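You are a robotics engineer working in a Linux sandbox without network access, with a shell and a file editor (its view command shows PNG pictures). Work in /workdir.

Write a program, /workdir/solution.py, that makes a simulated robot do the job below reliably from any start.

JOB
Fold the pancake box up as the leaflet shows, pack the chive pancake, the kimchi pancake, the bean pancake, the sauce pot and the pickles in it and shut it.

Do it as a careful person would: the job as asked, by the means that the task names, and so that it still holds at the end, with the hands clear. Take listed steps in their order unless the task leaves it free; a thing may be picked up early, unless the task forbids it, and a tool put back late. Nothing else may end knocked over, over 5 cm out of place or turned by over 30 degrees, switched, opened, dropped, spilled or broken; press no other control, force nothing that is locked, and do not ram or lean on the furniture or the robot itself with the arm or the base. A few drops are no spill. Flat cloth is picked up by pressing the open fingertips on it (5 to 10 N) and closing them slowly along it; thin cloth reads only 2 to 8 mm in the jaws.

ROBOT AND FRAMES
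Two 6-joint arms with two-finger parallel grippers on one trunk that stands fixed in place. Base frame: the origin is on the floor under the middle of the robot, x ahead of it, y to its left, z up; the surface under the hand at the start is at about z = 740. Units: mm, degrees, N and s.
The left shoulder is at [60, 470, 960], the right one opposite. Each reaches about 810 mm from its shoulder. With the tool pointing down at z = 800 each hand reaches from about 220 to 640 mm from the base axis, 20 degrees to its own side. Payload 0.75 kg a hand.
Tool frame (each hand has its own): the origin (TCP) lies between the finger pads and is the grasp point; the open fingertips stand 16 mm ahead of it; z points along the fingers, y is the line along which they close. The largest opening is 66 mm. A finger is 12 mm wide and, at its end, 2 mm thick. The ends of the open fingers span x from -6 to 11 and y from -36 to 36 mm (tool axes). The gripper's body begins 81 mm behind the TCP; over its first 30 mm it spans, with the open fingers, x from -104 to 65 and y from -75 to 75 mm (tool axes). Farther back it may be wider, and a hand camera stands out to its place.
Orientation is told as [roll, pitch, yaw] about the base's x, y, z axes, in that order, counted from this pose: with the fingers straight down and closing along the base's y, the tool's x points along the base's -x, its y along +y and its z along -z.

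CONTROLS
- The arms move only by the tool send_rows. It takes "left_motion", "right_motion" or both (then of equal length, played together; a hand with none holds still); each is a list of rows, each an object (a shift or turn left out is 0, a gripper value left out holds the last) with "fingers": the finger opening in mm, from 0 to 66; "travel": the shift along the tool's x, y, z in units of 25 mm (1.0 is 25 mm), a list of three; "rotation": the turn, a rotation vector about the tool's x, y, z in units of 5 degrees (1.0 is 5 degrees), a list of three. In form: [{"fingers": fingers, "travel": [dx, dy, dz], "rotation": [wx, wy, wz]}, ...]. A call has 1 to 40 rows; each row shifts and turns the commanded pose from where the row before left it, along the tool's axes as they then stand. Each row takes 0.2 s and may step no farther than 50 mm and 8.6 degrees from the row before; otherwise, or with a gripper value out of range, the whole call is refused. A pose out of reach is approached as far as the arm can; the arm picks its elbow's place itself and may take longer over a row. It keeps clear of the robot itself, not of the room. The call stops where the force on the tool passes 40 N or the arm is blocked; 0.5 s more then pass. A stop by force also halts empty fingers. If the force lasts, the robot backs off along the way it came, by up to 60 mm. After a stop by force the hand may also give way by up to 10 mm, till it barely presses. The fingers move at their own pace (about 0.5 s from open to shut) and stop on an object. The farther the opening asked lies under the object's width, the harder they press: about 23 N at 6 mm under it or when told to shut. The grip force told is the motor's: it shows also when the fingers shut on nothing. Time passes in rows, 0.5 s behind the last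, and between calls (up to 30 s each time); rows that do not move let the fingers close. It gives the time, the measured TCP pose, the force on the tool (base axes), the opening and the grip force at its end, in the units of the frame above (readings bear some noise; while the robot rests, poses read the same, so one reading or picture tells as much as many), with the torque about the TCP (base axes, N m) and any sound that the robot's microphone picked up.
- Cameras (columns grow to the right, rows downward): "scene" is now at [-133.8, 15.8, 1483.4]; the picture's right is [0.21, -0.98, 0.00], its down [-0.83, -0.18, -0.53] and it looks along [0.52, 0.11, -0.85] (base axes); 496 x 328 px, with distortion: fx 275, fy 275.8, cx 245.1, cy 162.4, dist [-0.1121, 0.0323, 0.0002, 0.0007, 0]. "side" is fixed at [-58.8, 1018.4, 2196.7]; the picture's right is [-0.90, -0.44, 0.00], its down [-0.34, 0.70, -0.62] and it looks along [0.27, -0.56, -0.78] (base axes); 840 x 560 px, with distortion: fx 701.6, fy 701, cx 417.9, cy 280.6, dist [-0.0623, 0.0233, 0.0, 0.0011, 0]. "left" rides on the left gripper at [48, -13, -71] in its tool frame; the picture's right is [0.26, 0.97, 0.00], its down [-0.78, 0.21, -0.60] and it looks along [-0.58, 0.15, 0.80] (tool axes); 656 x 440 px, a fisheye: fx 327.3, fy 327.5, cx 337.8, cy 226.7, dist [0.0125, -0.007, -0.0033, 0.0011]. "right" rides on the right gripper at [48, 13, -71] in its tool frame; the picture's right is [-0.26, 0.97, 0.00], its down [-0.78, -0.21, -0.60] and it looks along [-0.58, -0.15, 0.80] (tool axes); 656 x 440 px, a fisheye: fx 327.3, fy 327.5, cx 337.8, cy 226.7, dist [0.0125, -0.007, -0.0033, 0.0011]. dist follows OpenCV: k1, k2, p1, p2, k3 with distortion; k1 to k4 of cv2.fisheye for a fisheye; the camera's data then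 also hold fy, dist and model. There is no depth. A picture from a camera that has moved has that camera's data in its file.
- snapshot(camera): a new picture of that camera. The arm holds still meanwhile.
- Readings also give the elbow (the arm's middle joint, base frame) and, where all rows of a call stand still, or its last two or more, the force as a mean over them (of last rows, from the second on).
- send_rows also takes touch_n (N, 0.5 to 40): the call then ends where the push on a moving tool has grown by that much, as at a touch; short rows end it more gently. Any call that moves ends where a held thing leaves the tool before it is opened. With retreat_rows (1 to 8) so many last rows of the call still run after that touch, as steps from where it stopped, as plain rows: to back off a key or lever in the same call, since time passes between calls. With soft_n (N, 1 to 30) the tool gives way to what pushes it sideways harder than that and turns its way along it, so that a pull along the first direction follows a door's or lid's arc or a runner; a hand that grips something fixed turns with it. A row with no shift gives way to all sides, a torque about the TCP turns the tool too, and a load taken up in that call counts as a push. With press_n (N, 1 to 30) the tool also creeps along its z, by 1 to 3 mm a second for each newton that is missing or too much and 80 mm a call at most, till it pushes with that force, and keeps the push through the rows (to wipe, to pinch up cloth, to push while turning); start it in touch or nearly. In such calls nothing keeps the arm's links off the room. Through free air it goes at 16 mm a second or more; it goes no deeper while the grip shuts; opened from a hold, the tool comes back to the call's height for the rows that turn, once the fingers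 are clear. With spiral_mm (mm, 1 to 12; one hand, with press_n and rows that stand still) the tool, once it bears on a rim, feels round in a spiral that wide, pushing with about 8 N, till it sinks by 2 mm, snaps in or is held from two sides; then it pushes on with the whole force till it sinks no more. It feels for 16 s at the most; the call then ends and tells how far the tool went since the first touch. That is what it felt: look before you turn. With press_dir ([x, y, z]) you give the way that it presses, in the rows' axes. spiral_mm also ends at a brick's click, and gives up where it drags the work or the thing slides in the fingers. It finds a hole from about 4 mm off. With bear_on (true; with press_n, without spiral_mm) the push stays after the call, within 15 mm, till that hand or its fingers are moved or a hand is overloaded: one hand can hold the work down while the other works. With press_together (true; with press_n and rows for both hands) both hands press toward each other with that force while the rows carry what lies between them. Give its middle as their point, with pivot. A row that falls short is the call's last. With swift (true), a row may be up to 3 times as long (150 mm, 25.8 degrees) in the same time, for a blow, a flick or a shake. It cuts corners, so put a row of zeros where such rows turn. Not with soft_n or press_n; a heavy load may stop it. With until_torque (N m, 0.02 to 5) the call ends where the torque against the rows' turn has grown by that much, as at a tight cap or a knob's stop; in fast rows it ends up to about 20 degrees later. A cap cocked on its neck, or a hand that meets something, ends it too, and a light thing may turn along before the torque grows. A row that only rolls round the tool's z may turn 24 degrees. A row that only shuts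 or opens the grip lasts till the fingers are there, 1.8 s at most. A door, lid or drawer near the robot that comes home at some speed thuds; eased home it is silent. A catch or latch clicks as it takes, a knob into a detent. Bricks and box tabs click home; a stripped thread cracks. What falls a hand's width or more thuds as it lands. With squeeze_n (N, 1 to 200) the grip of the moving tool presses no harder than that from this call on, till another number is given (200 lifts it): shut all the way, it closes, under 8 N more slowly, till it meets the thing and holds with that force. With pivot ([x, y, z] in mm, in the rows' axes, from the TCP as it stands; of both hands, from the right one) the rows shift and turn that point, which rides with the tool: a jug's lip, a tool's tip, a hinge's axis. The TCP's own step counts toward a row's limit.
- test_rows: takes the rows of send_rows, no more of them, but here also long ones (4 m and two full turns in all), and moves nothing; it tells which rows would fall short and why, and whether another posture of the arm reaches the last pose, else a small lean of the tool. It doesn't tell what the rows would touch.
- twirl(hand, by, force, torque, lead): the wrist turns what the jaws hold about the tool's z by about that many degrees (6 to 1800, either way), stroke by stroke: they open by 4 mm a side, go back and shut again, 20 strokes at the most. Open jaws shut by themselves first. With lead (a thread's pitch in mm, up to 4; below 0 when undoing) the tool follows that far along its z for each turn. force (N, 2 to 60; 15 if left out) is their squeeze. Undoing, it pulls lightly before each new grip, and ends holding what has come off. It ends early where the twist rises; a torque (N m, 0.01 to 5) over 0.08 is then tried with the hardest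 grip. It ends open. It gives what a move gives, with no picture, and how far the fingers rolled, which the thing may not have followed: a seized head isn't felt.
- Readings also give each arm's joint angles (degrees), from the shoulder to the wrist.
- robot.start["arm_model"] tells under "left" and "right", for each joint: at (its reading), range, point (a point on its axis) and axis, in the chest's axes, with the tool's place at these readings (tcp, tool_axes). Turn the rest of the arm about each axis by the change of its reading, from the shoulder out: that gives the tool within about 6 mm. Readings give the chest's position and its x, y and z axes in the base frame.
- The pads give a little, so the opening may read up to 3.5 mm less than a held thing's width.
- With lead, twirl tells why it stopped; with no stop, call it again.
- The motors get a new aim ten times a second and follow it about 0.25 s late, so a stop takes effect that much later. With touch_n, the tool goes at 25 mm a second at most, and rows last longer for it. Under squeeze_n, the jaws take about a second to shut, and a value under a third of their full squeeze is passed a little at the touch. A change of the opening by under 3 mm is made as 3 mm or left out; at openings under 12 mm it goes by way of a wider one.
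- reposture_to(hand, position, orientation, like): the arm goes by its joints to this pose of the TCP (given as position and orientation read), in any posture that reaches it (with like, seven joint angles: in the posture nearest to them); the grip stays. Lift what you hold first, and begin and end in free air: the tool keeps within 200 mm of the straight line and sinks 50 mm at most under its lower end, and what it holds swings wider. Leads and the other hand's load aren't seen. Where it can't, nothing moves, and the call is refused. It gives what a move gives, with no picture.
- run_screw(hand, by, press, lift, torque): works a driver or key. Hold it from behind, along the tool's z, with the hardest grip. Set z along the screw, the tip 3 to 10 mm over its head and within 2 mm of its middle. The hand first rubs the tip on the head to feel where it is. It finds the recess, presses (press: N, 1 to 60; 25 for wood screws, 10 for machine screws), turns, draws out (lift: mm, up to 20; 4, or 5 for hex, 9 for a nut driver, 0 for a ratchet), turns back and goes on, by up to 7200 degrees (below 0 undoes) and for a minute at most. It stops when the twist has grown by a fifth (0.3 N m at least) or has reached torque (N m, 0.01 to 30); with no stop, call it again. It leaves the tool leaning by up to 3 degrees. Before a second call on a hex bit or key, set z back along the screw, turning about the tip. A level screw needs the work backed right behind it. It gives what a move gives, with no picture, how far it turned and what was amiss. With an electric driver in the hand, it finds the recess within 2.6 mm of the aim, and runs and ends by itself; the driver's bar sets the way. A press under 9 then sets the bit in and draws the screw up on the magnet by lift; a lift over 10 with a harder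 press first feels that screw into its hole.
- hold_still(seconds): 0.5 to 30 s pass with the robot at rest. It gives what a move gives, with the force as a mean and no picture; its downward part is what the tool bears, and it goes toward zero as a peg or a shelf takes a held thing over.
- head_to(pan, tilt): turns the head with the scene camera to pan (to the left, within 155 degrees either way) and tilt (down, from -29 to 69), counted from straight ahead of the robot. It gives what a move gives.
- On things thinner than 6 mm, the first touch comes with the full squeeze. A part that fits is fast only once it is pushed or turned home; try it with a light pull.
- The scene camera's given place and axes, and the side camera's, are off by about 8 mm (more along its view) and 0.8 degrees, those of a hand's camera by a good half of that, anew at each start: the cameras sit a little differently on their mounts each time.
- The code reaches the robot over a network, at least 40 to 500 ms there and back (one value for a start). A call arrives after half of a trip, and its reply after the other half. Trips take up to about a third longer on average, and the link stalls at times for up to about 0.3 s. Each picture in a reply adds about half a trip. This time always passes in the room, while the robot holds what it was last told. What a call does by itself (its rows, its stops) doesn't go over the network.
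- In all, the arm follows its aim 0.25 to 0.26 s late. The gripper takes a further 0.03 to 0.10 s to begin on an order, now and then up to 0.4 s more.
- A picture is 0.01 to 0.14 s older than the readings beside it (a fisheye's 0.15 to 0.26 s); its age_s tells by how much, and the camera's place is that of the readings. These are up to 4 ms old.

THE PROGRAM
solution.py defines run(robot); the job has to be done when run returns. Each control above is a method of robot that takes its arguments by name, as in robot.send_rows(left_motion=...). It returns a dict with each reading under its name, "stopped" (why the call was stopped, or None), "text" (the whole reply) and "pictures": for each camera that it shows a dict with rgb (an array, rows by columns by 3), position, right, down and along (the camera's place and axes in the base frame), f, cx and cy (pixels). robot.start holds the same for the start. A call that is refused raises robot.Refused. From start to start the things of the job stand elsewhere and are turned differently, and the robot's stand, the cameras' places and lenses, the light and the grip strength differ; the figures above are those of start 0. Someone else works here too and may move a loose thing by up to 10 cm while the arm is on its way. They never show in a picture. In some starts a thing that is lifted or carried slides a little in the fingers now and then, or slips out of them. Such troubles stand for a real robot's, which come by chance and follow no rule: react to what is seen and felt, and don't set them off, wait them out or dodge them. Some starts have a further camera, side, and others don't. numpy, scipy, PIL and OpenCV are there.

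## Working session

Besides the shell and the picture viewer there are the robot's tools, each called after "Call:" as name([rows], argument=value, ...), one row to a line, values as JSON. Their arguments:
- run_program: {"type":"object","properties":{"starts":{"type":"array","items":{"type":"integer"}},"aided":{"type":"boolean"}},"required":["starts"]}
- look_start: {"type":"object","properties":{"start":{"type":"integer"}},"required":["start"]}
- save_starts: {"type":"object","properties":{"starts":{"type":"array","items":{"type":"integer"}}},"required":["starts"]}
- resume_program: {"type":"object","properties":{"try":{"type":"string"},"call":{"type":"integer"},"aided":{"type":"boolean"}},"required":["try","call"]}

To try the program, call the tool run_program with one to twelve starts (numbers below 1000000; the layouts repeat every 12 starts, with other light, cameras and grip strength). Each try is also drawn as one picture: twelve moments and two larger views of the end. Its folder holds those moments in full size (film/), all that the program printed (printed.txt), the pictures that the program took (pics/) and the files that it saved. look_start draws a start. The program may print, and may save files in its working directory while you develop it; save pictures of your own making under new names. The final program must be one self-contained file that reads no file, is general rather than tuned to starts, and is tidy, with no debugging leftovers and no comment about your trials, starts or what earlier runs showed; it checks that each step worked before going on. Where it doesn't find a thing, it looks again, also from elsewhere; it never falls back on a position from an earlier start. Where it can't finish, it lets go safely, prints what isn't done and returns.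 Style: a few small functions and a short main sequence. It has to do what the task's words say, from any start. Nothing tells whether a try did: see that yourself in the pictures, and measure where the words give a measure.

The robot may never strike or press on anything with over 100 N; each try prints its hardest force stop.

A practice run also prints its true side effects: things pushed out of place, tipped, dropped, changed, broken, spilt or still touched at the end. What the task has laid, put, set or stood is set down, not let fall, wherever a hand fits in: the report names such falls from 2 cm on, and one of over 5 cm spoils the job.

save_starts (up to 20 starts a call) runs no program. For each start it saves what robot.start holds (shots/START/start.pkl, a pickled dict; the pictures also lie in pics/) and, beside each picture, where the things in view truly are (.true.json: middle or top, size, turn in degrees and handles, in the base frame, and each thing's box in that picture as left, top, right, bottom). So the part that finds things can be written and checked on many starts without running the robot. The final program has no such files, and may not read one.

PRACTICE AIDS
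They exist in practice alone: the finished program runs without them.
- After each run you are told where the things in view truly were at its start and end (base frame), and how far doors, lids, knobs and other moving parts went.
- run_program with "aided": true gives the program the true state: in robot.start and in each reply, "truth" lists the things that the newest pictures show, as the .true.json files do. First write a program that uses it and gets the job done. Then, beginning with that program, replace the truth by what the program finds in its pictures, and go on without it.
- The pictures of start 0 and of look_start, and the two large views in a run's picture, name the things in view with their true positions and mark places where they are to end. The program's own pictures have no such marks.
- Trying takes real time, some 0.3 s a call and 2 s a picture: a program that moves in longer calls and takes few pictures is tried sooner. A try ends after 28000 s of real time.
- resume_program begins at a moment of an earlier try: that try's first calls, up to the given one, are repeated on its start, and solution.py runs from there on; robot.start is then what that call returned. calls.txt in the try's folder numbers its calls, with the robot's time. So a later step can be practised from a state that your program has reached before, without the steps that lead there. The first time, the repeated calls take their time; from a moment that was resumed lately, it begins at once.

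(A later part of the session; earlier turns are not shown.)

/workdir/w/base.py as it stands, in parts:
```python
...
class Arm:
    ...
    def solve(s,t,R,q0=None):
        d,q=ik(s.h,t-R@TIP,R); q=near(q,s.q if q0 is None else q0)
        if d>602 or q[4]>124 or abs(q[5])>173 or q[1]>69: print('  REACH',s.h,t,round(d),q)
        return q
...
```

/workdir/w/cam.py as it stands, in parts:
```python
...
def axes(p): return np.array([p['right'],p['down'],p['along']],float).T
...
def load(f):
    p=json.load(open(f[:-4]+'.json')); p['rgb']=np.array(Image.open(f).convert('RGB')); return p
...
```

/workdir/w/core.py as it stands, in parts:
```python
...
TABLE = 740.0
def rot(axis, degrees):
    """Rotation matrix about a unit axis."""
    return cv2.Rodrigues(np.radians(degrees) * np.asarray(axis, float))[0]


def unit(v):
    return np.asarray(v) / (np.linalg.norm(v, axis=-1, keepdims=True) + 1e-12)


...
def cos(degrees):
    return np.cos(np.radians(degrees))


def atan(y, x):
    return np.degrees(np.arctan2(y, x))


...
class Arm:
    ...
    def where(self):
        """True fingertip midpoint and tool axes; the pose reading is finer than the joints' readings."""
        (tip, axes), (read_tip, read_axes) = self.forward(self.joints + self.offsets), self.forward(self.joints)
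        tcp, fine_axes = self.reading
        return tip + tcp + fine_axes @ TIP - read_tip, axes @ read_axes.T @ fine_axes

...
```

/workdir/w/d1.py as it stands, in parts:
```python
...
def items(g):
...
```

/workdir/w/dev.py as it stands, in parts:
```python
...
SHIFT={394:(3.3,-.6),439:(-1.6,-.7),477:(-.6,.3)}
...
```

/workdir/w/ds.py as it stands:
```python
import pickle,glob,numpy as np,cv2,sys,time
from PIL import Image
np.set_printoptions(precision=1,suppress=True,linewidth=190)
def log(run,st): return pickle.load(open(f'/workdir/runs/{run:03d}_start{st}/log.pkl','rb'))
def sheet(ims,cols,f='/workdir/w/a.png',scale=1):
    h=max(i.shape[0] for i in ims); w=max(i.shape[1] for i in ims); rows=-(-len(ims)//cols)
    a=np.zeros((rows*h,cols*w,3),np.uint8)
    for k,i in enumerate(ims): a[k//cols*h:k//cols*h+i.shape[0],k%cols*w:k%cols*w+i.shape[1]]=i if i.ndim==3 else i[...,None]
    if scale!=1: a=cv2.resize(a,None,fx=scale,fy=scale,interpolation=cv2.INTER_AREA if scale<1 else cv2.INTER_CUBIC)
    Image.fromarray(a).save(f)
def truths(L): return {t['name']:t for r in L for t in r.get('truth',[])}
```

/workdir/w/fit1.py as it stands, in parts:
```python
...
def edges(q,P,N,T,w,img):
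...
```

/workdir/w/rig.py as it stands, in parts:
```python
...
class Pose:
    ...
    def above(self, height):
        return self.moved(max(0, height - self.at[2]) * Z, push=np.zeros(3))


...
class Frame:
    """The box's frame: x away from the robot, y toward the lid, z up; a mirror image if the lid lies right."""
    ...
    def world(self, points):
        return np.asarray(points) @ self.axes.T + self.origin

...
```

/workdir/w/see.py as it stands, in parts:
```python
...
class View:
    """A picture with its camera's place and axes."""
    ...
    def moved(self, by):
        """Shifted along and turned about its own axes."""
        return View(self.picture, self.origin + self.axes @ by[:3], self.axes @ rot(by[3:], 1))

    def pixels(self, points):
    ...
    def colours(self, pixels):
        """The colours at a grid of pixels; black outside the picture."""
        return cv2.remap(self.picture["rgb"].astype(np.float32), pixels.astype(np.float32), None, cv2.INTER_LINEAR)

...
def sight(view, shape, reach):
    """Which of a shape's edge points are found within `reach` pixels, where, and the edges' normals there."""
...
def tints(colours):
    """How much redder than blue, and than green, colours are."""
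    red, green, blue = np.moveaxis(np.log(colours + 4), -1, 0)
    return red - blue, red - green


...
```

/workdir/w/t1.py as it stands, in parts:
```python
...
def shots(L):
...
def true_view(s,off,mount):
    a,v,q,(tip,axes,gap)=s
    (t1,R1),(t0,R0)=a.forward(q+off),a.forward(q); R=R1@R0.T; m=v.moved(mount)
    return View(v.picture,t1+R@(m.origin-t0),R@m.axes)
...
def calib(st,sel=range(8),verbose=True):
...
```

View /workdir/w/a.png

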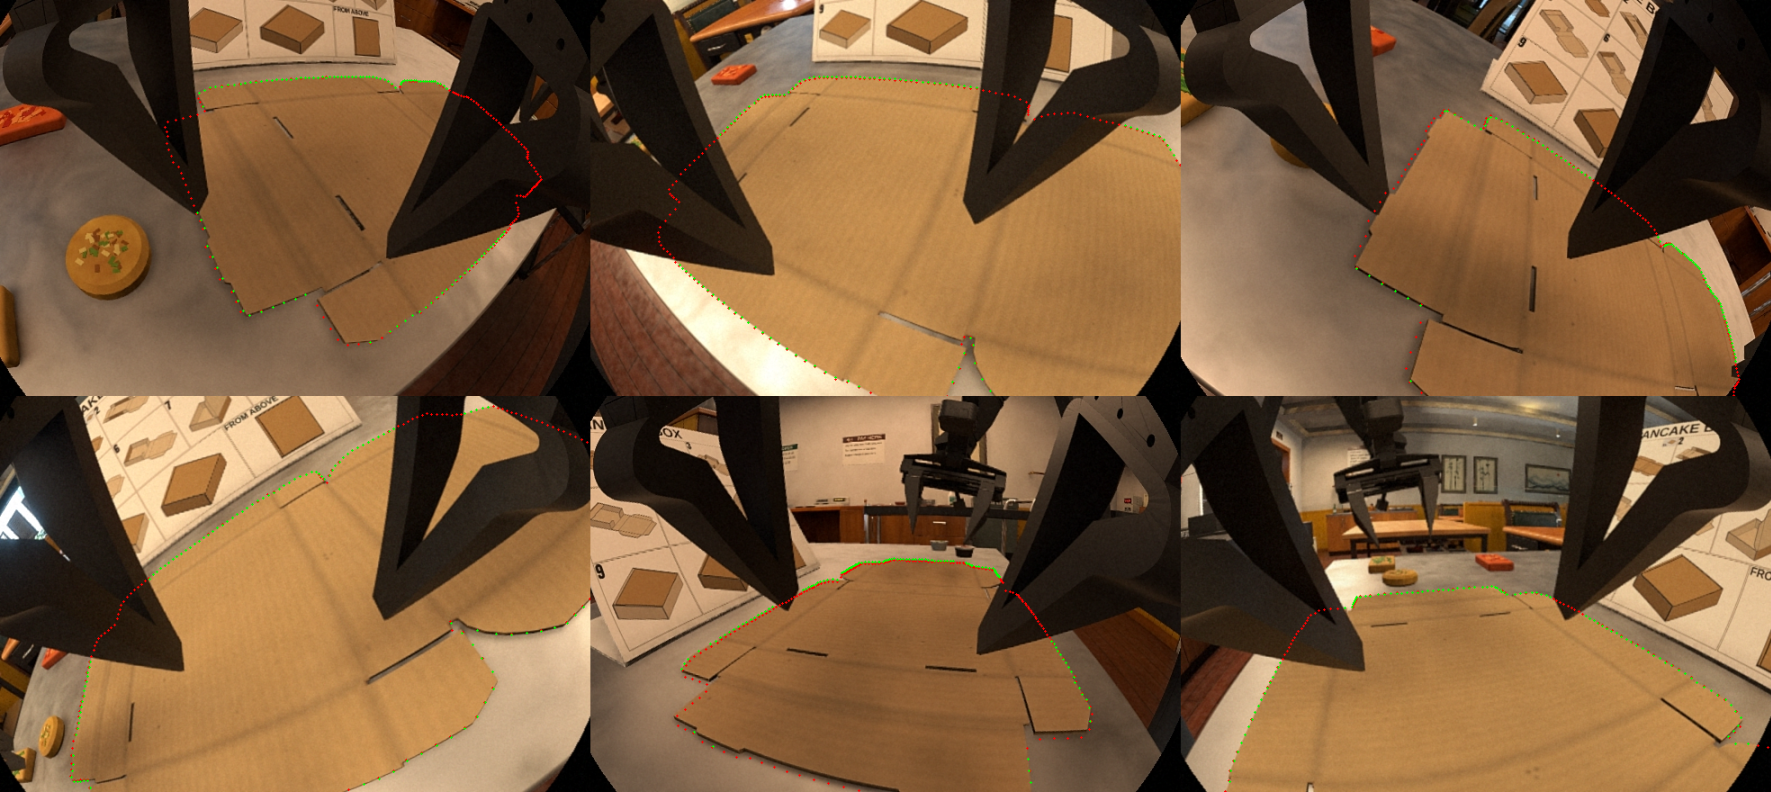

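```bash
cd /workdir/w; cat > t2.py <<'E'
from t1 import *
out=[]
for st in range(12,24):
    v,f,S,scene,d=calib(st,verbose=False); sc=scene(v); L=log(42,st); b=truths(L)['pancake box']
    aims=[r['aim'] for r in L[1:] if set(r.get('pictures',{}))&{'left','right'}]
    for i in range(16):
        vw,sh=sc[1+2*i]; s=S[1+i]
        x,dd,n=fit(lambda x:[(vw.moved(x),sh)],[60]*3+[20]*3,[10,5,3,3]); w=vw.moved(x)
        c,at,nn=sight(w,sh,3); r=lambda w:((w.pixels(sh.edges[c,0])-at)*nn).sum(1); r0=r(w)
        J=np.array([r(View(w.picture,w.origin+e[:3]*.01,rot(e[3:],.01)@w.axes))-r0 for e in np.eye(6)]).T*100
        k=12*(s[0].name=='right'); m=s[1].moved(v[k+6:k+12])
        out.append(dict(st=st,h=s[0].name,q=s[2],lag=aims[i][k>0]-s[2],o=w.origin,R=w.axes,o0=m.origin,R0=m.axes,info=J[abs(r0)<1].T@J[abs(r0)<1],res=np.median(abs(r0)),off=v[k:k+6],o1=vw.origin,R1=vw.axes,box=f.origin,
          err=np.r_[f.origin[:2]-b['centre'][:2],(atan(-f.axes[0,1],f.axes[1,1])-b['yaw']+180)%360-180]))
pickle.dump(out,open('pv.pkl','wb')); print(np.percentile([o['res'] for o in out],[10,50,90,100])*10)
E
python3 t2.py; cat > t3.py <<'E'
from t1 import *
np.set_printoptions(precision=2)
O=pickle.load(open('pv.pkl','rb'))
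def jac(o):
    q=o['q']+o['off']; SH=np.array([60,470 if o['h']=='left' else -470,960.])
    A=rot(Z,q[0]); U=A@rot(Y,q[1]+11.3); F=A@rot(Y,q[1]+q[2]); G=F@rot(Z,q[3]); R=G@rot(Y,q[4])@rot(Z,q[5])
    e=SH+305.9*U[:,2]; w=e+300*F[:,2]; p=o['o1']
    ax=np.array([[0,0,1],A[:,1],A[:,1],F[:,2],G[:,1],R[:,2]]); pt=np.array([SH,SH,e,w,w,w])
    J=np.r_[np.cross(ax,p-pt).T*np.pi/180,ax.T]
    ms=[(1,.8,SH+210*U[:,2]),(2,.75,e+170*F[:,2]),(4,.85,w+85*R[:,2]-12*R[:,0])]
    tau=np.array([sum(m*np.cross(c-pt[j],[0,0,-9.81e-3])@ax[j] for k,m,c in ms if k>=min(j,4)) for j in range(6)])
    z=np.zeros((3,3))
    return dict(off=J*3,grav=(J*tau)[:,1:]*[.1,.1,1,1,1],play=(J*np.tanh(tau/.03))[:,3:]*.5,lag=J*np.tanh(o['lag']/.1)*.3,lin=J*(q-[0,20,60,0,80,0])/60,mount=np.r_[np.c_[R*.5,z],np.c_[z,R*.2]],mountw=np.r_[np.c_[R*3,z],np.c_[z,R*.5]],
      base=np.eye(6)[:,:3]*5,tilt=np.r_[np.cross(np.eye(3),p-SH).T*np.pi/180,np.eye(3)][:,:2]*.5,len=np.r_[np.c_[U[:,2],F[:,2],R[:,2]],z]*2,
      sin=np.c_[J*sin(q),J*cos(q)]*.5,sin2=np.c_[J*sin(2*q),J*cos(2*q)]*.3),w+216*R[:,2]
JJ=[jac(o) for o in O]
def trial(own,shared='',box=10,per=''):
    A=[];b=[];W=[]
    for o,(J,tip) in zip(O,JJ):
        n=2*(o['st']-12)+(o['h']=='right'); M=np.hstack([J[k] for k in own.split()])
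        B=np.zeros((6,3));B[0,0]=B[1,1]=1;B[:3,2]=np.cross(Z,o['o']-o['box'])*np.pi/180;B[5,2]=1
        P=np.hstack([B*box]+[J[k] for k in per.split()])
        A.append(np.hstack([J[k] for k in shared.split()]+[M*(i==n) for i in range(24)]+[P*(i==n//2) for i in range(12)]))
        b.append(np.r_[o['o']-o['o1'],Rotation.from_matrix(o['R']@o['R1'].T).as_rotvec(degrees=True)]-B@o['err'])
        W.append(np.linalg.cholesky(np.linalg.inv(np.linalg.inv(o['info']+np.eye(6)*1e-3)*.5+np.diag([.2]*3+[.05]*3)**2)).T)
    A,b,W=map(np.array,(A,b,W)); WA=(W@A).reshape(-1,A.shape[2]); Wb=(W@b[...,None]).ravel(); N=np.linalg.inv(WA.T@WA+np.eye(A.shape[2])); x=N@WA.T@Wb
    ev=(Wb@Wb-Wb@WA@x)-np.linalg.slogdet(N)[1]
    r=[]
    for i,(o,(J,tip)) in enumerate(zip(O,JJ)):
        H=W[i]@A[i]@N@A[i].T@W[i].T; e=np.linalg.solve(W[i],np.linalg.solve(np.eye(6)-H,W[i]@(b[i]-A[i]@x))); r.append(np.r_[e[:3]+np.cross(e[3:],tip-o['o'])*np.pi/180,e[3:]])
    print(f'{own} | {shared} | {per} box{box}: ev {ev:.0f} loo',np.sqrt(np.mean(np.square(r),0)),x[:sum(JJ[0][0][k].shape[1] for k in shared.split())])
for box in(10,.3): trial('off mount','',box)
for k in 'grav play lag lin mountw base tilt len sin sin2'.split(): trial('off mount',k); trial('off mount '+k); trial('off mount '+k,'',.3)
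trial('off mount','',.3,'base tilt')
E
python3 t3.py
```

```text
[0.8 1.1 1.5 2.2]
off mount |  |  box10: ev 3456 loo [0.67 0.66 0.7  0.13 0.15 0.09] []
off mount |  |  box0.3: ev 4237 loo [0.75 0.79 0.76 0.14 0.18 0.1 ] []
off mount | grav |  box10: ev 3456 loo [0.67 0.65 0.71 0.12 0.15 0.09] [ 0.07 -0.08 -0.1  -0.06 -0.43]
off mount grav |  |  box10: ev 3567 loo [0.69 0.66 0.72 0.12 0.16 0.1 ] []
off mount grav |  |  box0.3: ev 4165 loo [0.76 0.75 0.78 0.15 0.19 0.11] []
off mount | play |  box10: ev 3476 loo [0.67 0.65 0.71 0.13 0.15 0.09] [ 0.01  0.   -0.05]
off mount play |  |  box10: ev 3723 loo [0.68 0.67 0.71 0.13 0.16 0.1 ] []
off mount play |  |  box0.3: ev 4456 loo [0.75 0.81 0.76 0.14 0.2  0.11] []
off mount | lag |  box10: ev 3500 loo [0.67 0.65 0.71 0.13 0.15 0.09] [ 0.02 -0.   -0.02 -0.   -0.02  0.02]
off mount lag |  |  box10: ev 3989 loo [0.76 0.72 0.78 0.14 0.15 0.11] []
off mount lag |  |  box0.3: ev 4641 loo [0.83 0.89 0.84 0.17 0.18 0.12] []
off mount | lin |  box10: ev 3482 loo [0.67 0.65 0.7  0.12 0.15 0.09] [-0.01  0.08  0.05  0.01  0.05 -0.  ]
off mount lin |  |  box10: ev 3920 loo [0.68 0.63 0.73 0.12 0.15 0.12] []
off mount lin |  |  box0.3: ev 4439 loo [0.79 0.69 0.77 0.16 0.18 0.14] []
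off mount | mountw |  box10: ev 3452 loo [0.68 0.65 0.7  0.12 0.15 0.09] [-0.12  0.14 -0.16  0.03  0.04  0.43]
off mount mountw |  |  box10: ev 3687 loo [0.69 0.67 0.72 0.12 0.15 0.09] []
off mount mountw |  |  box0.3: ev 4446 loo [0.78 0.8  0.78 0.14 0.18 0.1 ] []
off mount | base |  box10: ev 3456 loo [0.68 0.66 0.7  0.13 0.15 0.09] [-0.22  0.15  0.08]
off mount base |  |  box10: ev 3314 loo [0.63 0.61 0.68 0.11 0.14 0.09] []
off mount base |  |  box0.3: ev 3218 loo [0.63 0.6  0.68 0.11 0.14 0.09] []
off mount | tilt |  box10: ev 3431 loo [0.66 0.64 0.7  0.12 0.15 0.09] [-0.11 -0.17]
off mount tilt |  |  box10: ev 3248 loo [0.63 0.59 0.69 0.11 0.13 0.08] []
off mount tilt |  |  box0.3: ev 3879 loo [0.72 0.72 0.76 0.12 0.16 0.09] []
off mount | len |  box10: ev 3453 loo [0.68 0.65 0.7  0.13 0.15 0.09] [ 0.03 -0.04 -0.24]
off mount len |  |  box10: ev 3404 loo [0.66 0.66 0.7  0.12 0.14 0.09] []
off mount len |  |  box0.3: ev 3930 loo [0.74 0.74 0.76 0.14 0.16 0.1 ] []
off mount | sin |  box10: ev 3442 loo [0.66 0.64 0.71 0.12 0.15 0.09] [-0.04  0.56  0.1   0.05  0.38 -0.   -0.2   1.49 -0.12  0.12  0.26  0.1 ]
off mount sin |  |  box10: ev 3798 loo [0.69 0.63 0.73 0.13 0.15 0.14] []
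off mount sin |  |  box0.3: ev 4287 loo [0.8  0.69 0.77 0.16 0.18 0.17] []
off mount | sin2 |  box10: ev 3438 loo [0.65 0.63 0.72 0.12 0.15 0.09] [-0.1   0.76 -0.01  0.12  0.27  0.04 -0.11  1.12  0.04  0.09 -0.06  0.1 ]
off mount sin2 |  |  box10: ev 3839 loo [0.72 0.64 0.75 0.13 0.16 0.11] []
off mount sin2 |  |  box0.3: ev 4332 loo [0.83 0.7  0.78 0.18 0.19 0.14] []
off mount |  | base tilt box0.3: ev 3258 loo [0.64 0.6  0.67 0.12 0.14 0.09] []
```

```bash
cd /workdir/w
cat > t4.py <<'E'
from t1 import *
CAL=pickle.load(open('cal42.pkl','rb'))
NAMES=['chive pancake','sauce pot','kimchi pancake','pickles','bean pancake']
def load(st,run=42):
    L=log(run,st); arms,S=shots(L); v,o,y=CAL[st]; T=truths(L); b=T['pancake box']
    V=[s[1].moved(v[24:30]) if s[0] is None else true_view(s,v[(k:=12*(s[0].name=='right')):k+6],v[k+6:k+12]) for s in S]
    dy=atan(-y[0],y[1])-b['yaw']
    return V,{n:(o+rot(Z,dy)@(np.array(T[n]['centre'])-b['centre'])*[1,1,0],T[n]['yaw']+dy) for n in NAMES}
if __name__=='__main__':
    ims=[]
    D=[load(st) for st in range(12,24)]
    for i,n in enumerate(NAMES):
        for V,T in D:
            v=V[17+i]; c=v.pixels(T[n][0]+12*Z); g=np.stack(np.meshgrid(*[np.linspace(-1,1,150)*(125 if i in(0,2) else 85)]*2),-1)
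            ims.append(np.uint8(v.colours(c-g)))
    sheet(ims,12)
E
python3 t4.py
```

```text
(no output)
```

View /workdir/w/a.png

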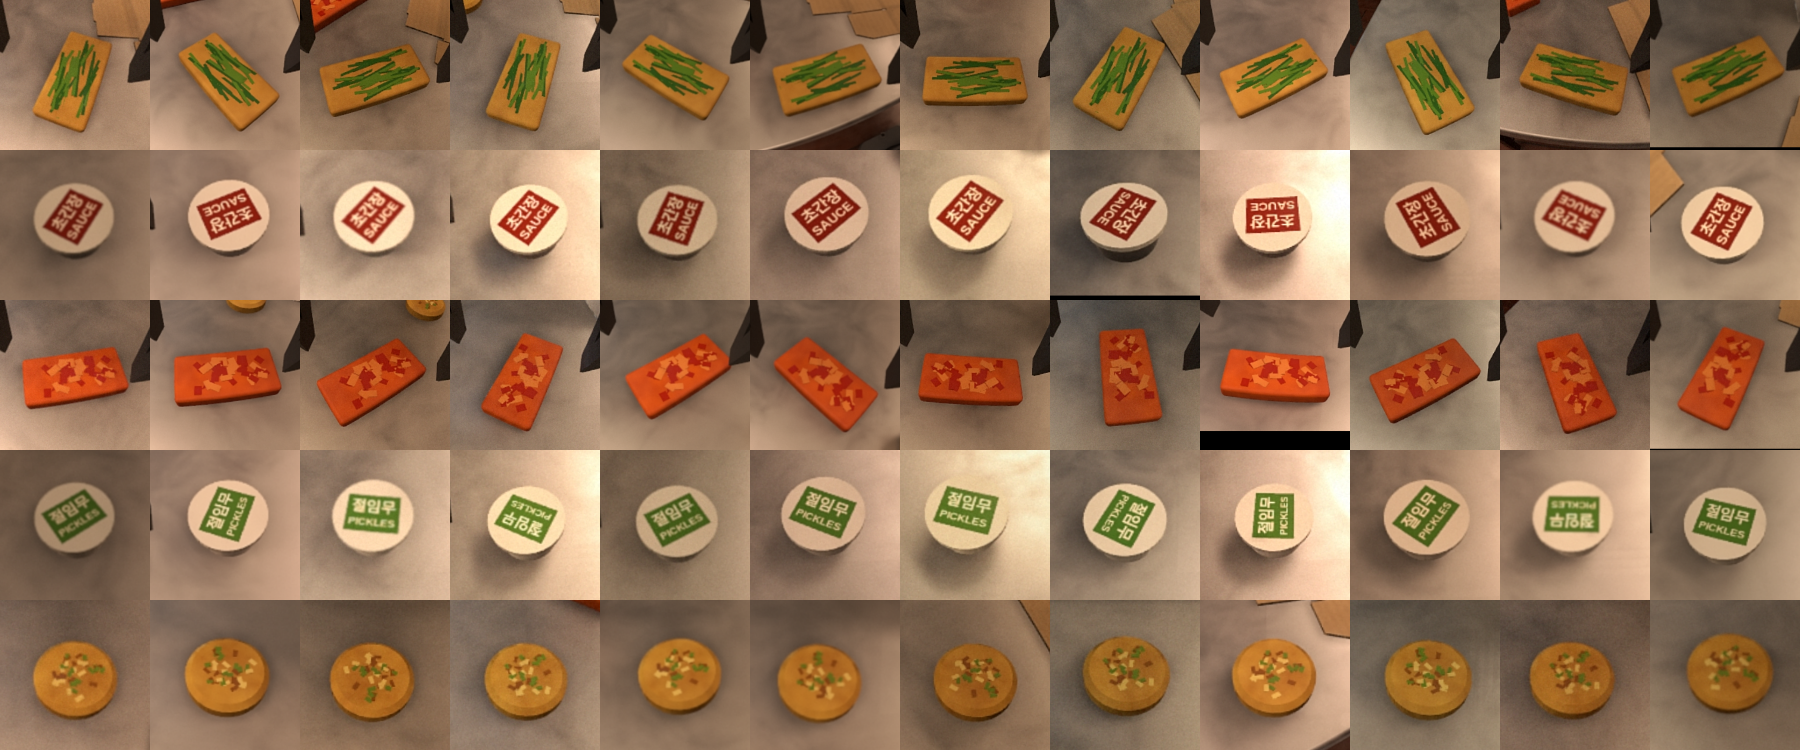

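```bash
cd /workdir/w; cat > t5.py <<'E'
from t4 import *
np.set_printoptions(precision=2)
R={}; ims=[]
for st in range(12,24):
    V,T=load(st); f=Frame(*CAL[st][1:])
    def col(v,n,z,pts,pick=None):
        c,y=T[n]; P=c+np.c_[pts,np.full(len(pts),z)]@rot(Z,y).T; k=v.colours(v.pixels(P)[None])[0]
        if pick is not None: k=k[np.argsort(pick*tints(k)[1])[-len(k)//3:]]
        k=np.median(k,0); return [*tints(k),k.max()/100]
    G=np.mgrid[-12:13:2,-10:11:2].reshape(2,-1).T; ring=np.array([(cos(a),sin(a)) for a in range(0,360,20)])
    for cam in(1,0):
      w=lambda i:V[i*cam]
      for k,x in dict(chiveY=col(w(17),NAMES[0],17,np.array([(44,0),(-44,0),(44,18),(-44,-18),(44,-18)])),chiveG=col(w(17),NAMES[0],17,G,-1),sauce=col(w(18),NAMES[1],25,G,1),lid=col(w(18),NAMES[1],25,ring*23),
        kim=col(w(19),NAMES[2],17,G*[3.5,2]),pick=col(w(20),NAMES[3],25,G,-1),bean=col(w(21),NAMES[4],17,ring*21),tabL=col(w(21),NAMES[4],0,ring*50),tabR=col(w(20),NAMES[3],0,ring*50)).items(): R.setdefault((cam,k),[]).append(x)
      for i in(1,2,9,10):
        k=np.median(w(i).colours(w(i).pixels(f.world(np.c_[G*7,np.zeros(len(G))]))[None])[0],0)
        if k.max()>80: R.setdefault((cam,'card'),[]).append([*tints(k),k.max()/100])
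    if st in(12,19):
        for i,n in enumerate(NAMES):
            c,y=T[n]; P=c+np.stack(np.meshgrid(np.arange(-60,60,1/3),np.arange(40,-40,-1/3),25 if i%2 else 17),-1)[:,:,0]@rot(Z,y).T; im=np.uint8(V[17+i].colours(V[17+i].pixels(P))); im[::30,::3]=0; im[::3,::30]=0; ims.append(im)
for k,x in sorted(R.items()): print(k,*[f'{a:.2f}..{b:.2f}' for a,b in zip(np.min(x,0),np.max(x,0))])
sheet(ims,5)
E
python3 t5.py
```

```text
(0, 'bean') 0.64..1.24 0.25..0.43 1.29..1.94
(0, 'card') 0.80..0.93 0.31..0.39 1.36..1.91
(0, 'chiveG') 1.05..1.36 -0.14..0.15 0.89..1.31
(0, 'chiveY') 0.53..1.28 0.22..0.47 1.28..1.82
(0, 'kim') 1.54..1.91 0.82..0.97 1.52..2.07
(0, 'lid') 0.14..0.49 0.04..0.25 1.75..2.54
(0, 'pick') 0.16..0.67 -0.02..0.15 1.27..2.55
(0, 'sauce') 0.21..1.11 0.09..0.68 1.33..2.52
(0, 'tabL') 0.23..0.46 0.12..0.24 0.81..1.43
(0, 'tabR') 0.20..0.43 0.08..0.21 1.81..2.55
(1, 'bean') 1.39..1.55 0.38..0.50 1.47..2.02
(1, 'card') 0.80..0.97 0.30..0.40 1.29..2.08
(1, 'chiveG') 0.73..1.13 -0.38..-0.20 0.62..1.21
(1, 'chiveY') 1.31..1.48 0.39..0.49 1.42..2.03
(1, 'kim') 1.84..2.11 0.91..1.02 1.62..2.16
(1, 'lid') 0.31..0.46 0.09..0.22 1.86..2.55
(1, 'pick') 0.80..1.00 -0.31..-0.17 0.73..1.25
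(1, 'sauce') 1.49..2.25 1.04..1.47 1.08..1.64
(1, 'tabL') 0.31..0.48 0.13..0.24 1.13..1.79
(1, 'tabR') 0.35..0.44 0.16..0.23 1.10..2.26
```

View /workdir/w/a.png

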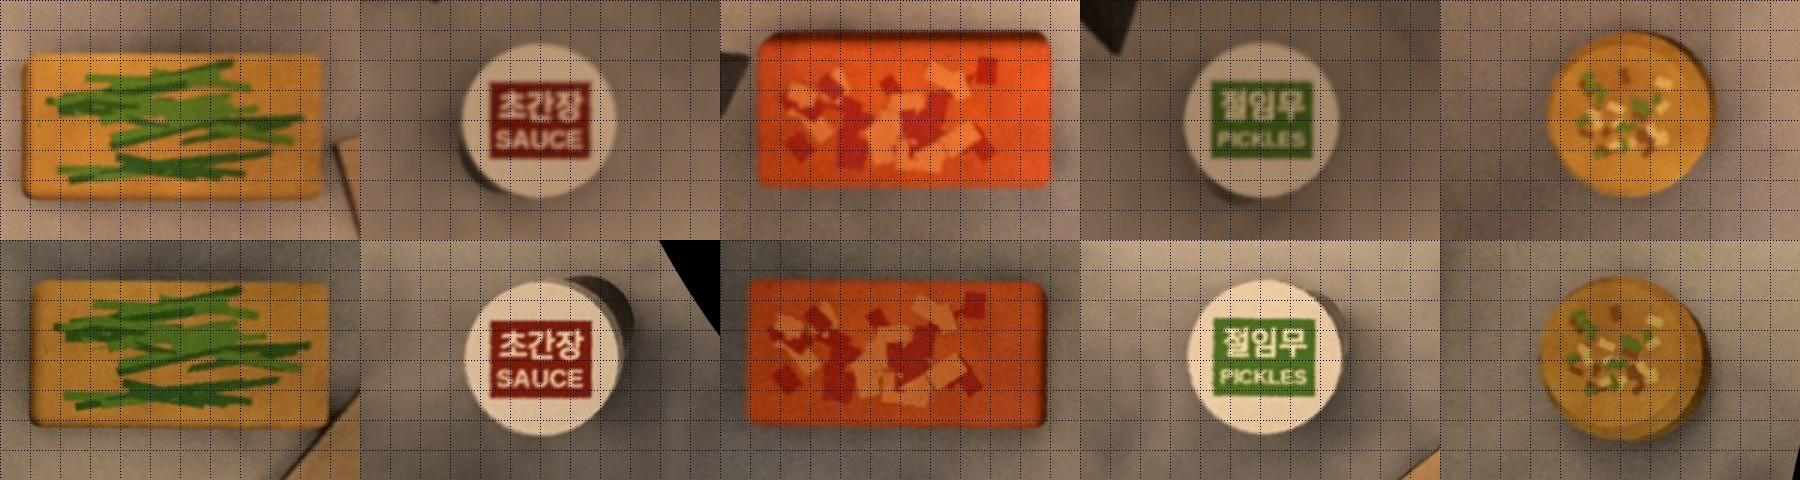

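```bash
cd /workdir/w; cat >> see.py <<'E'


HUES = {"grey": (0.38, 0.17), "brown": (0.88, 0.35), "yellow": (1.42, 0.44), "red": (1.6, 0.95), "green": (0.85, -0.2)}


@dataclass(frozen=True)
class Food:
    """A thing to pack: its size, and the hues and size of the patch that it shows from above."""
    name: str
    length: float
    width: float
    height: float
    hues: tuple
    patch: tuple


FOODS = [Food("chive pancake", 100, 50, 17, ("yellow", "green"), (99, 49)),
         Food("kimchi pancake", 100, 50, 17, ("red",), (99, 49)),
         Food("bean pancake", 56, 56, 17, ("yellow", "green"), (54, 54)),
         Food("sauce pot", 51, 51, 25, ("red",), (34, 26)),
         Food("pickles", 51, 51, 25, ("green",), (34, 26))]
TABLE_TOP = np.stack(np.meshgrid(np.arange(190, 850.0), np.arange(-720, 720.0), TABLE), -1)[:, :, 0]


def spot(view, food):
    """Where a food lies: (mm by which its size is off, middle, yaw of its length), or None."""
    colours = cv2.GaussianBlur(view.picture["rgb"].astype(np.float32), (0, 0), 0.7)
    hue = np.linalg.norm(np.stack(tints(colours), -1)[:, :, None] - list(HUES.values()), axis=-1).argmin(-1)
    names = np.where(colours.max(-1) > 40, np.array(list(HUES))[hue], "dark")
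    layers = np.stack([np.isin(names, food.hues), np.isin(names, ("grey", "brown")) & (colours[..., 1] > 55)], -1)
    marked = View({**view.picture, "rgb": layers}, view.origin, view.axes)
    top, foot = (marked.colours(view.pixels(TABLE_TOP + z * Z)) > 0.5 for z in (food.height - 0.5, 4))
    patch = np.uint8(top[..., 0] & (foot[..., 0] | (food.patch[0] < food.length - 10)))
    patch = cv2.morphologyEx(patch, cv2.MORPH_CLOSE, np.ones((3, 3)))
    best = None
    for contour in cv2.findContours(patch, cv2.RETR_EXTERNAL, cv2.CHAIN_APPROX_NONE)[0]:
        (x, y), (a, b), yaw = cv2.minAreaRect(contour)
        off = abs(np.array([max(a, b), min(a, b)]) - food.patch)
        if (off < 0.22 * np.array(food.patch)).all() and (best is None or off.max() < best[0]):
            ring = np.int32(contour[:, 0] + 5 * unit(contour[:, 0] - (x, y)))
            if top[..., 1].take(ring[:, 1] * patch.shape[1] + ring[:, 0], mode="clip").mean() > 0.4:
                best = off.max(), TABLE_TOP[0, 0] + (x, y, 0), yaw + 90 * (b > a)
    return best
E
cat > t6.py <<'E'
from t4 import *
for st in eval('np.r_['+sys.argv[1]+']'):
    V,T=load(st); o=[str(st)]; t=time.time()
    for f in FOODS:
        c,y=T[f.name]; R=[spot(v,f) for v in V[1:]]; r=R[16+NAMES.index(f.name)]
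        e=[np.linalg.norm(q[1]-c) for q in R if q]
        o+=[f'| {len(e)} max{max(e,default=0):.0f}',f'{r[0]:.1f} {np.round((r[1]-c)[:2],1).tolist()}'+(f' {(r[2]-y+90)%180-90:.0f}' if f.length>60 else '') if r else 'NONE']
    print(*o,f'{(time.time()-t)/105:.2f}')
E
python3 t6.py 12:18 > o1.txt & python3 t6.py 18:24 > o2.txt; wait; cat o1.txt o2.txt
```

```text
12 | 1 max3 2.2 [-2.8, -0.9] 0 | 3 max3 1.3 [-1.8, 0.7] 0 | 5 max252 3.0 [-2.8, -0.2] | 1 max0 2.1 [0.2, 0.2] | 2 max1 1.1 [0.7, -0.2] 0.19
13 | 1 max2 2.1 [-2.3, -1.0] 1 | 2 max6 1.0 [-0.5, -1.1] 1 | 4 max6 2.4 [-0.3, -1.9] | 1 max4 1.3 [2.4, -2.9] | 2 max3 1.0 [2.4, -2.4] 0.19
14 | 2 max3 1.4 [-2.9, 0.9] -0 | 3 max5 1.6 [-4.1, 1.9] 0 | 6 max6 1.7 [-3.7, 2.1] | 2 max3 2.0 [1.4, 0.4] | 1 max2 1.4 [2.4, 0.5] 0.19
15 | 1 max3 2.2 [-3.1, -1.4] 0 | 3 max4 1.4 [-2.6, -0.8] 0 | 6 max15 2.4 [-4.0, -1.1] | 1 max4 1.3 [-1.4, -3.3] | 1 max2 0.7 [-2.0, -1.2] 0.19
16 | 1 max1 2.3 [1.3, 0.1] 0 | 2 max6 1.1 [3.4, -4.7] 0 | 7 max6 2.6 [0.2, -3.4] | 1 max3 1.8 [-1.3, -2.1] | 1 max3 1.2 [-2.2, -1.7] 0.19
17 | 3 max4 2.0 [-3.7, -0.6] 0 | 2 max6 1.6 [-6.4, -0.3] -0 | 6 max10 3.0 [-4.9, 4.1] | 1 max4 1.2 [3.2, -1.8] | 1 max4 0.8 [3.5, -0.6] 0.18
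18 | 3 max6 2.0 [-5.5, 0.3] 1 | 3 max11 1.2 [-4.7, 3.7] 1 | 5 max11 2.0 [-3.5, 1.0] | 1 max5 0.9 [4.9, -0.0] | 1 max7 0.2 [6.5, 0.7] 0.20
19 | 2 max11 1.5 [2.1, 0.9] -0 | 1 max3 1.8 [3.1, -1.0] -0 | 9 max6 3.1 [0.9, -1.4] | 1 max0 1.0 [-0.0, -0.2] | 2 max2 0.8 [-1.3, -0.5] 0.18
20 | 3 max8 1.9 [-0.2, 0.3] -0 | 3 max4 1.7 [-0.3, -1.0] -1 | 4 max7 3.0 [-0.1, 1.2] | 1 max2 1.2 [1.4, 0.6] | 2 max1 0.7 [1.0, -0.2] 0.19
21 | 2 max5 2.1 [-2.1, -1.9] 0 | 2 max3 1.7 [-2.5, -0.5] -0 | 5 max12 3.0 [-1.5, -2.0] | 1 max2 1.4 [-0.5, -1.5] | 2 max4 0.9 [0.5, -1.2] 0.18
22 | 1 max3 1.7 [-2.7, -0.8] -0 | 1 max3 1.4 [-3.5, 0.1] 1 | 4 max8 2.4 [-2.5, 1.6] | 2 max2 1.8 [1.6, -0.1] | 1 max2 1.3 [1.9, 0.2] 0.20
23 | 5 max8 1.5 [1.7, -3.5] 1 | 1 max2 1.8 [1.7, -0.3] 0 | 2 max297 3.1 [3.7, -2.5] | 2 max3 1.3 [-3.3, 0.4] | 2 max4 0.8 [-3.9, -0.4] 0.18
```

```bash
cd /workdir/w; cat scan.py; grep -hE "hold |ear  ?-?[0-9]" ../runs/026*/printed.txt ../runs/029*/printed.txt ../runs/032*/printed.txt | head -30; grep -hE " (in|lift|rel|arc|held) " ../runs/026*/printed.txt | head -14;  grep -hE " (in|lift|rel|up) " ../runs/028*/printed.txt ../runs/027*/printed.txt ../runs/032*/printed.txt | head -24
```

```text
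import sys
exec(open('core.py').read()+open('rig.py').read()+open('room.py').read()+open('s2.py').read())
import pickle
class R: start=pickle.load(open('../shots/7/start.pkl','rb'))
g=Rig(R)
def why(arm,poses):
    out={}; last=None
    for p in poses:
        tip,axes=g.frame.world_pose(p); q=arm.inverse(tip,axes,EASY if last is None else last)
        f,b=hull(arm,q,p.gap); x,y,z=np.vstack([f,b]).T
        d=dict(reach=590-np.linalg.norm(arm.wrist(tip,axes)),q2=5*(69-q[1]),q4=2*(168-abs(q[3])),q5=3*min(123-q[4],q[4]+102),sing=2*(abs(q[4])-8),q6=2*(168-abs(q[5])),plat=np.hypot(np.maximum(x-175,0),np.maximum(z-833,0)).min()-40,leaf=np.where((abs(y)<330)&(z<1020),615+.4*(z-740)-x,99).min(),table=b[:,2].min()-760)
        for k,v in d.items(): out[k]=min(out.get(k,99),v)
        last=q
    k=min(out,key=out.get); return f'{k}{out[k]:.0f}'.ljust(9)
def tw(name,along,beta,flip,most,sink=0):
    gr=lambda a,gap=0:jaws(g,name,along,beta,flip,a,(27-sink/2)*np.array([cos(a),sin(a)]),gap,sink=sink*np.clip((a-55)/(most-55),0,1))
    return [backed(gr(0,60),50),gr(0,60)]+[gr(a) for a in np.linspace(0,most,10)]+[backed(gr(most-56),45)]
def sq(name,s):
    def grip(a,gap):
        tip,edge=np.array([-23,-1.5]),40*np.array([cos(a),sin(a)]); roll=atan(*(edge-tip))
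        return jaws(g,name,293,s*(90-.37*roll),-s,-roll,(tip+edge)/2,gap)
    return [backed(grip(73,66),85),grip(73,66)]+[grip(a,40) for a in np.linspace(73,156,7)]
if __name__=='__main__':
  for back,lid in((35,7),(46,14)):
    g.angles=dict(back=back,lid=lid); print('phi',back+lid)
    for xc,yc,yaw in [(x,y,w) for x in(390,420,450) for y in(-60,0) for w in(-15,0)]:
        g.frame=Frame([xc,yc],rot(Z,yaw)@Y); B=g.back
        print(xc,yc,yaw,'| far',why(B,tw('far wing',292,68,-1,130)),why(B,sq('far wing',1)),'near',why(B,tw('near wing',292,-68,1,130)),why(B,tw('near wing',292,-68,-1,130)),why(B,sq('near wing',-1)),'flap',*[why(B,tw('flap',-30,20,f,115,20+back+lid-42)) for f in(-1,1)])
   ear 0,25,60
   hold 62,-32,15 28,27,90 slack 15
   ear 26,15,36
   hold -62,-48,16 29,29,92 slack 15
   ear -21,1,53
   hold 62,68,15 25,29,97 slack 15
   ear 0,25,60
   hold -62,61,16 27,31,89 slack 15
   hold 13,38,6 8,27,68 slack 16
   ear -4,25,57
   ear 11,20,51
17 in at -115,50,11 e 1,0,2 P 13,0,-2 F -11,0,6 g66 box 0,0,0,0 nearside=0
18 lift at -109,51,45 e 1,1,2 P 13,0,-1 F -11,-9,-2 g66 box 0,0,0,0 nearside=35.3
19 rel at -124,50,26 e 1,0,3 P 0,0,0 F 1,-1,2 g66 box 0,0,0,0 nearside=13.6
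21 arc at -57,50,29 e 0,0,4 P 4,0,-8 F -4,5,14 g31 box 1,0,0,0 nearside=141
25 held at -55,51,26 e 2,1,1 P 6,0,-11 F -4,2,14 g31 box 1,0,0,0 nearside=147
26 rel at -97,52,39 e -1,2,-2 P 0,0,0 F 1,-10,-4 g38 box 1,0,0,0 nearside=86.8 nearfrontear=-13.4
40 in at 119,52,11 e 3,2,1 P -13,0,-2 F 5,9,8 g66 box 0,0,0,0 farside=0.1
41 lift at 114,53,44 e 4,3,0 P -13,0,-1 F 5,9,4 g66 box 0,0,0,0 farside=34.7
42 rel at 125,49,24 e 1,-1,0 P 0,0,0 F -10,9,2 g66 box 0,0,0,0 farside=10.1
44 arc at 60,50,31 e 3,0,5 P -4,0,-8 F 2,5,16 g30 box 0,0,0,0 farside=142
48 held at 54,50,22 e -3,0,-4 P -6,0,-11 F 7,-4,13 g30 box 0,0,0,0 farside=158
49 rel at 98,50,42 e 1,0,-1 P 0,0,0 F -6,8,2 g39 box 0,0,0,0 farside=93 farfrontear=-37.7
66 arc at 84,65,35 e 3,1,1 P 1,-1,0 F -5,6,2 g0 box 0,0,0,0 farbackear=151 farside=82.4
68 rel at 77,109,35 e 0,1,0 P 0,0,0 F 7,-8,-4 g0 box 0,1,0,0 farbackear=86.3 farside=82.4
140 up at -1,-109,89 e -1,5,3 P 0,3,0 F -7,-4,1 g27 box 0,0,0,0 frontwall=90.5 walltop=5.7 innerwall=4.8 nearfrontear=90 farfrontear=90
  STOP 142 stopped in row 5 (right hand): the held thing left the tool; the commanded pose is now the
  STOP 147 stopped in row 8 (right hand): the held thing left the tool; the commanded pose is now the
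135 up at 0,-73,92 e 0,2,2 P 0,3,0 F -6,-7,0 g32 box 0,0,0,0 frontwall=90.5 walltop=7.6 innerwall=6.5 nearfrontear=90.1 farfrontear=90
136 rel at -2,-149,61 e -2,1,0 P 0,0,0 F 1,0,2 g52 box 0,0,0,0 frontwall=46.8 walltop=1.4 innerwall=1.4 nearfrontear=88.4 farfrontear=87 nearside=nan farside=90
140 up at -2,-110,89 e -2,4,2 P 0,3,0 F -6,-4,0 g27 box 0,0,0,0 frontwall=90.5 walltop=5.5 innerwall=4.6 nearfrontear=90 farfrontear=90
170 rel at 73,105,39 e 2,-4,9 P 0,0,0 F 7,-9,-3 g0 box 0,0,0,0 farbackear=94.7 farside=90
177 rel at -70,105,39 e 3,-4,9 P 0,0,0 F 5,-9,-4 g0 box 0,0,0,0 nearbackear=95.6 nearside=88.9
184 in at 0,333,8 e 0,-2,1 P 0,-7,-2 F 1,4,1 g66 box 0,0,0,0 backwall=nan lid=-0 lidflap=-0
185 lift at -5,277,175 e -5,-8,3 P 0,-7,-3 F 0,0,-4 g66 box 0,0,0,0 backwall=0 lid=nan lidflap=nan
186 rel at 0,340,68 e 0,-3,0 P 0,0,0 F 4,-5,-4 g66 box 0,0,0,0 backwall=nan lid=4.1 lidflap=0.7
190 up at 2,15,264 e 2,0,2 P 0,0,0 F -6,14,-3 g66 box 0,0,0,0 backwall=86.1 lid=nan lidflap=1.2
193 rel at -1,306,213 e -1,-1,1 P 0,0,0 F 4,-5,-3 g66 box 1,0,0,0 backwall=nan lid=nan lidflap=1.2
209 rel at 102,236,195 e 0,-4,1 P 0,0,0 F 6,-5,-2 g24 box 0,0,0,0 farlidwing=76.4 lid=nan backwall=nan
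225 rel at -105,240,195 e -2,0,1 P 0,0,0 F 2,-6,-2 g24 box 0,0,0,0 nearlidwing=0 lid=nan backwall=nan
241 rel at -31,242,201 e 1,0,-2 P 0,0,0 F -1,8,-1 g24 box 0,0,0,0 lidflap=-10.9 lid=nan backwall=nan
```

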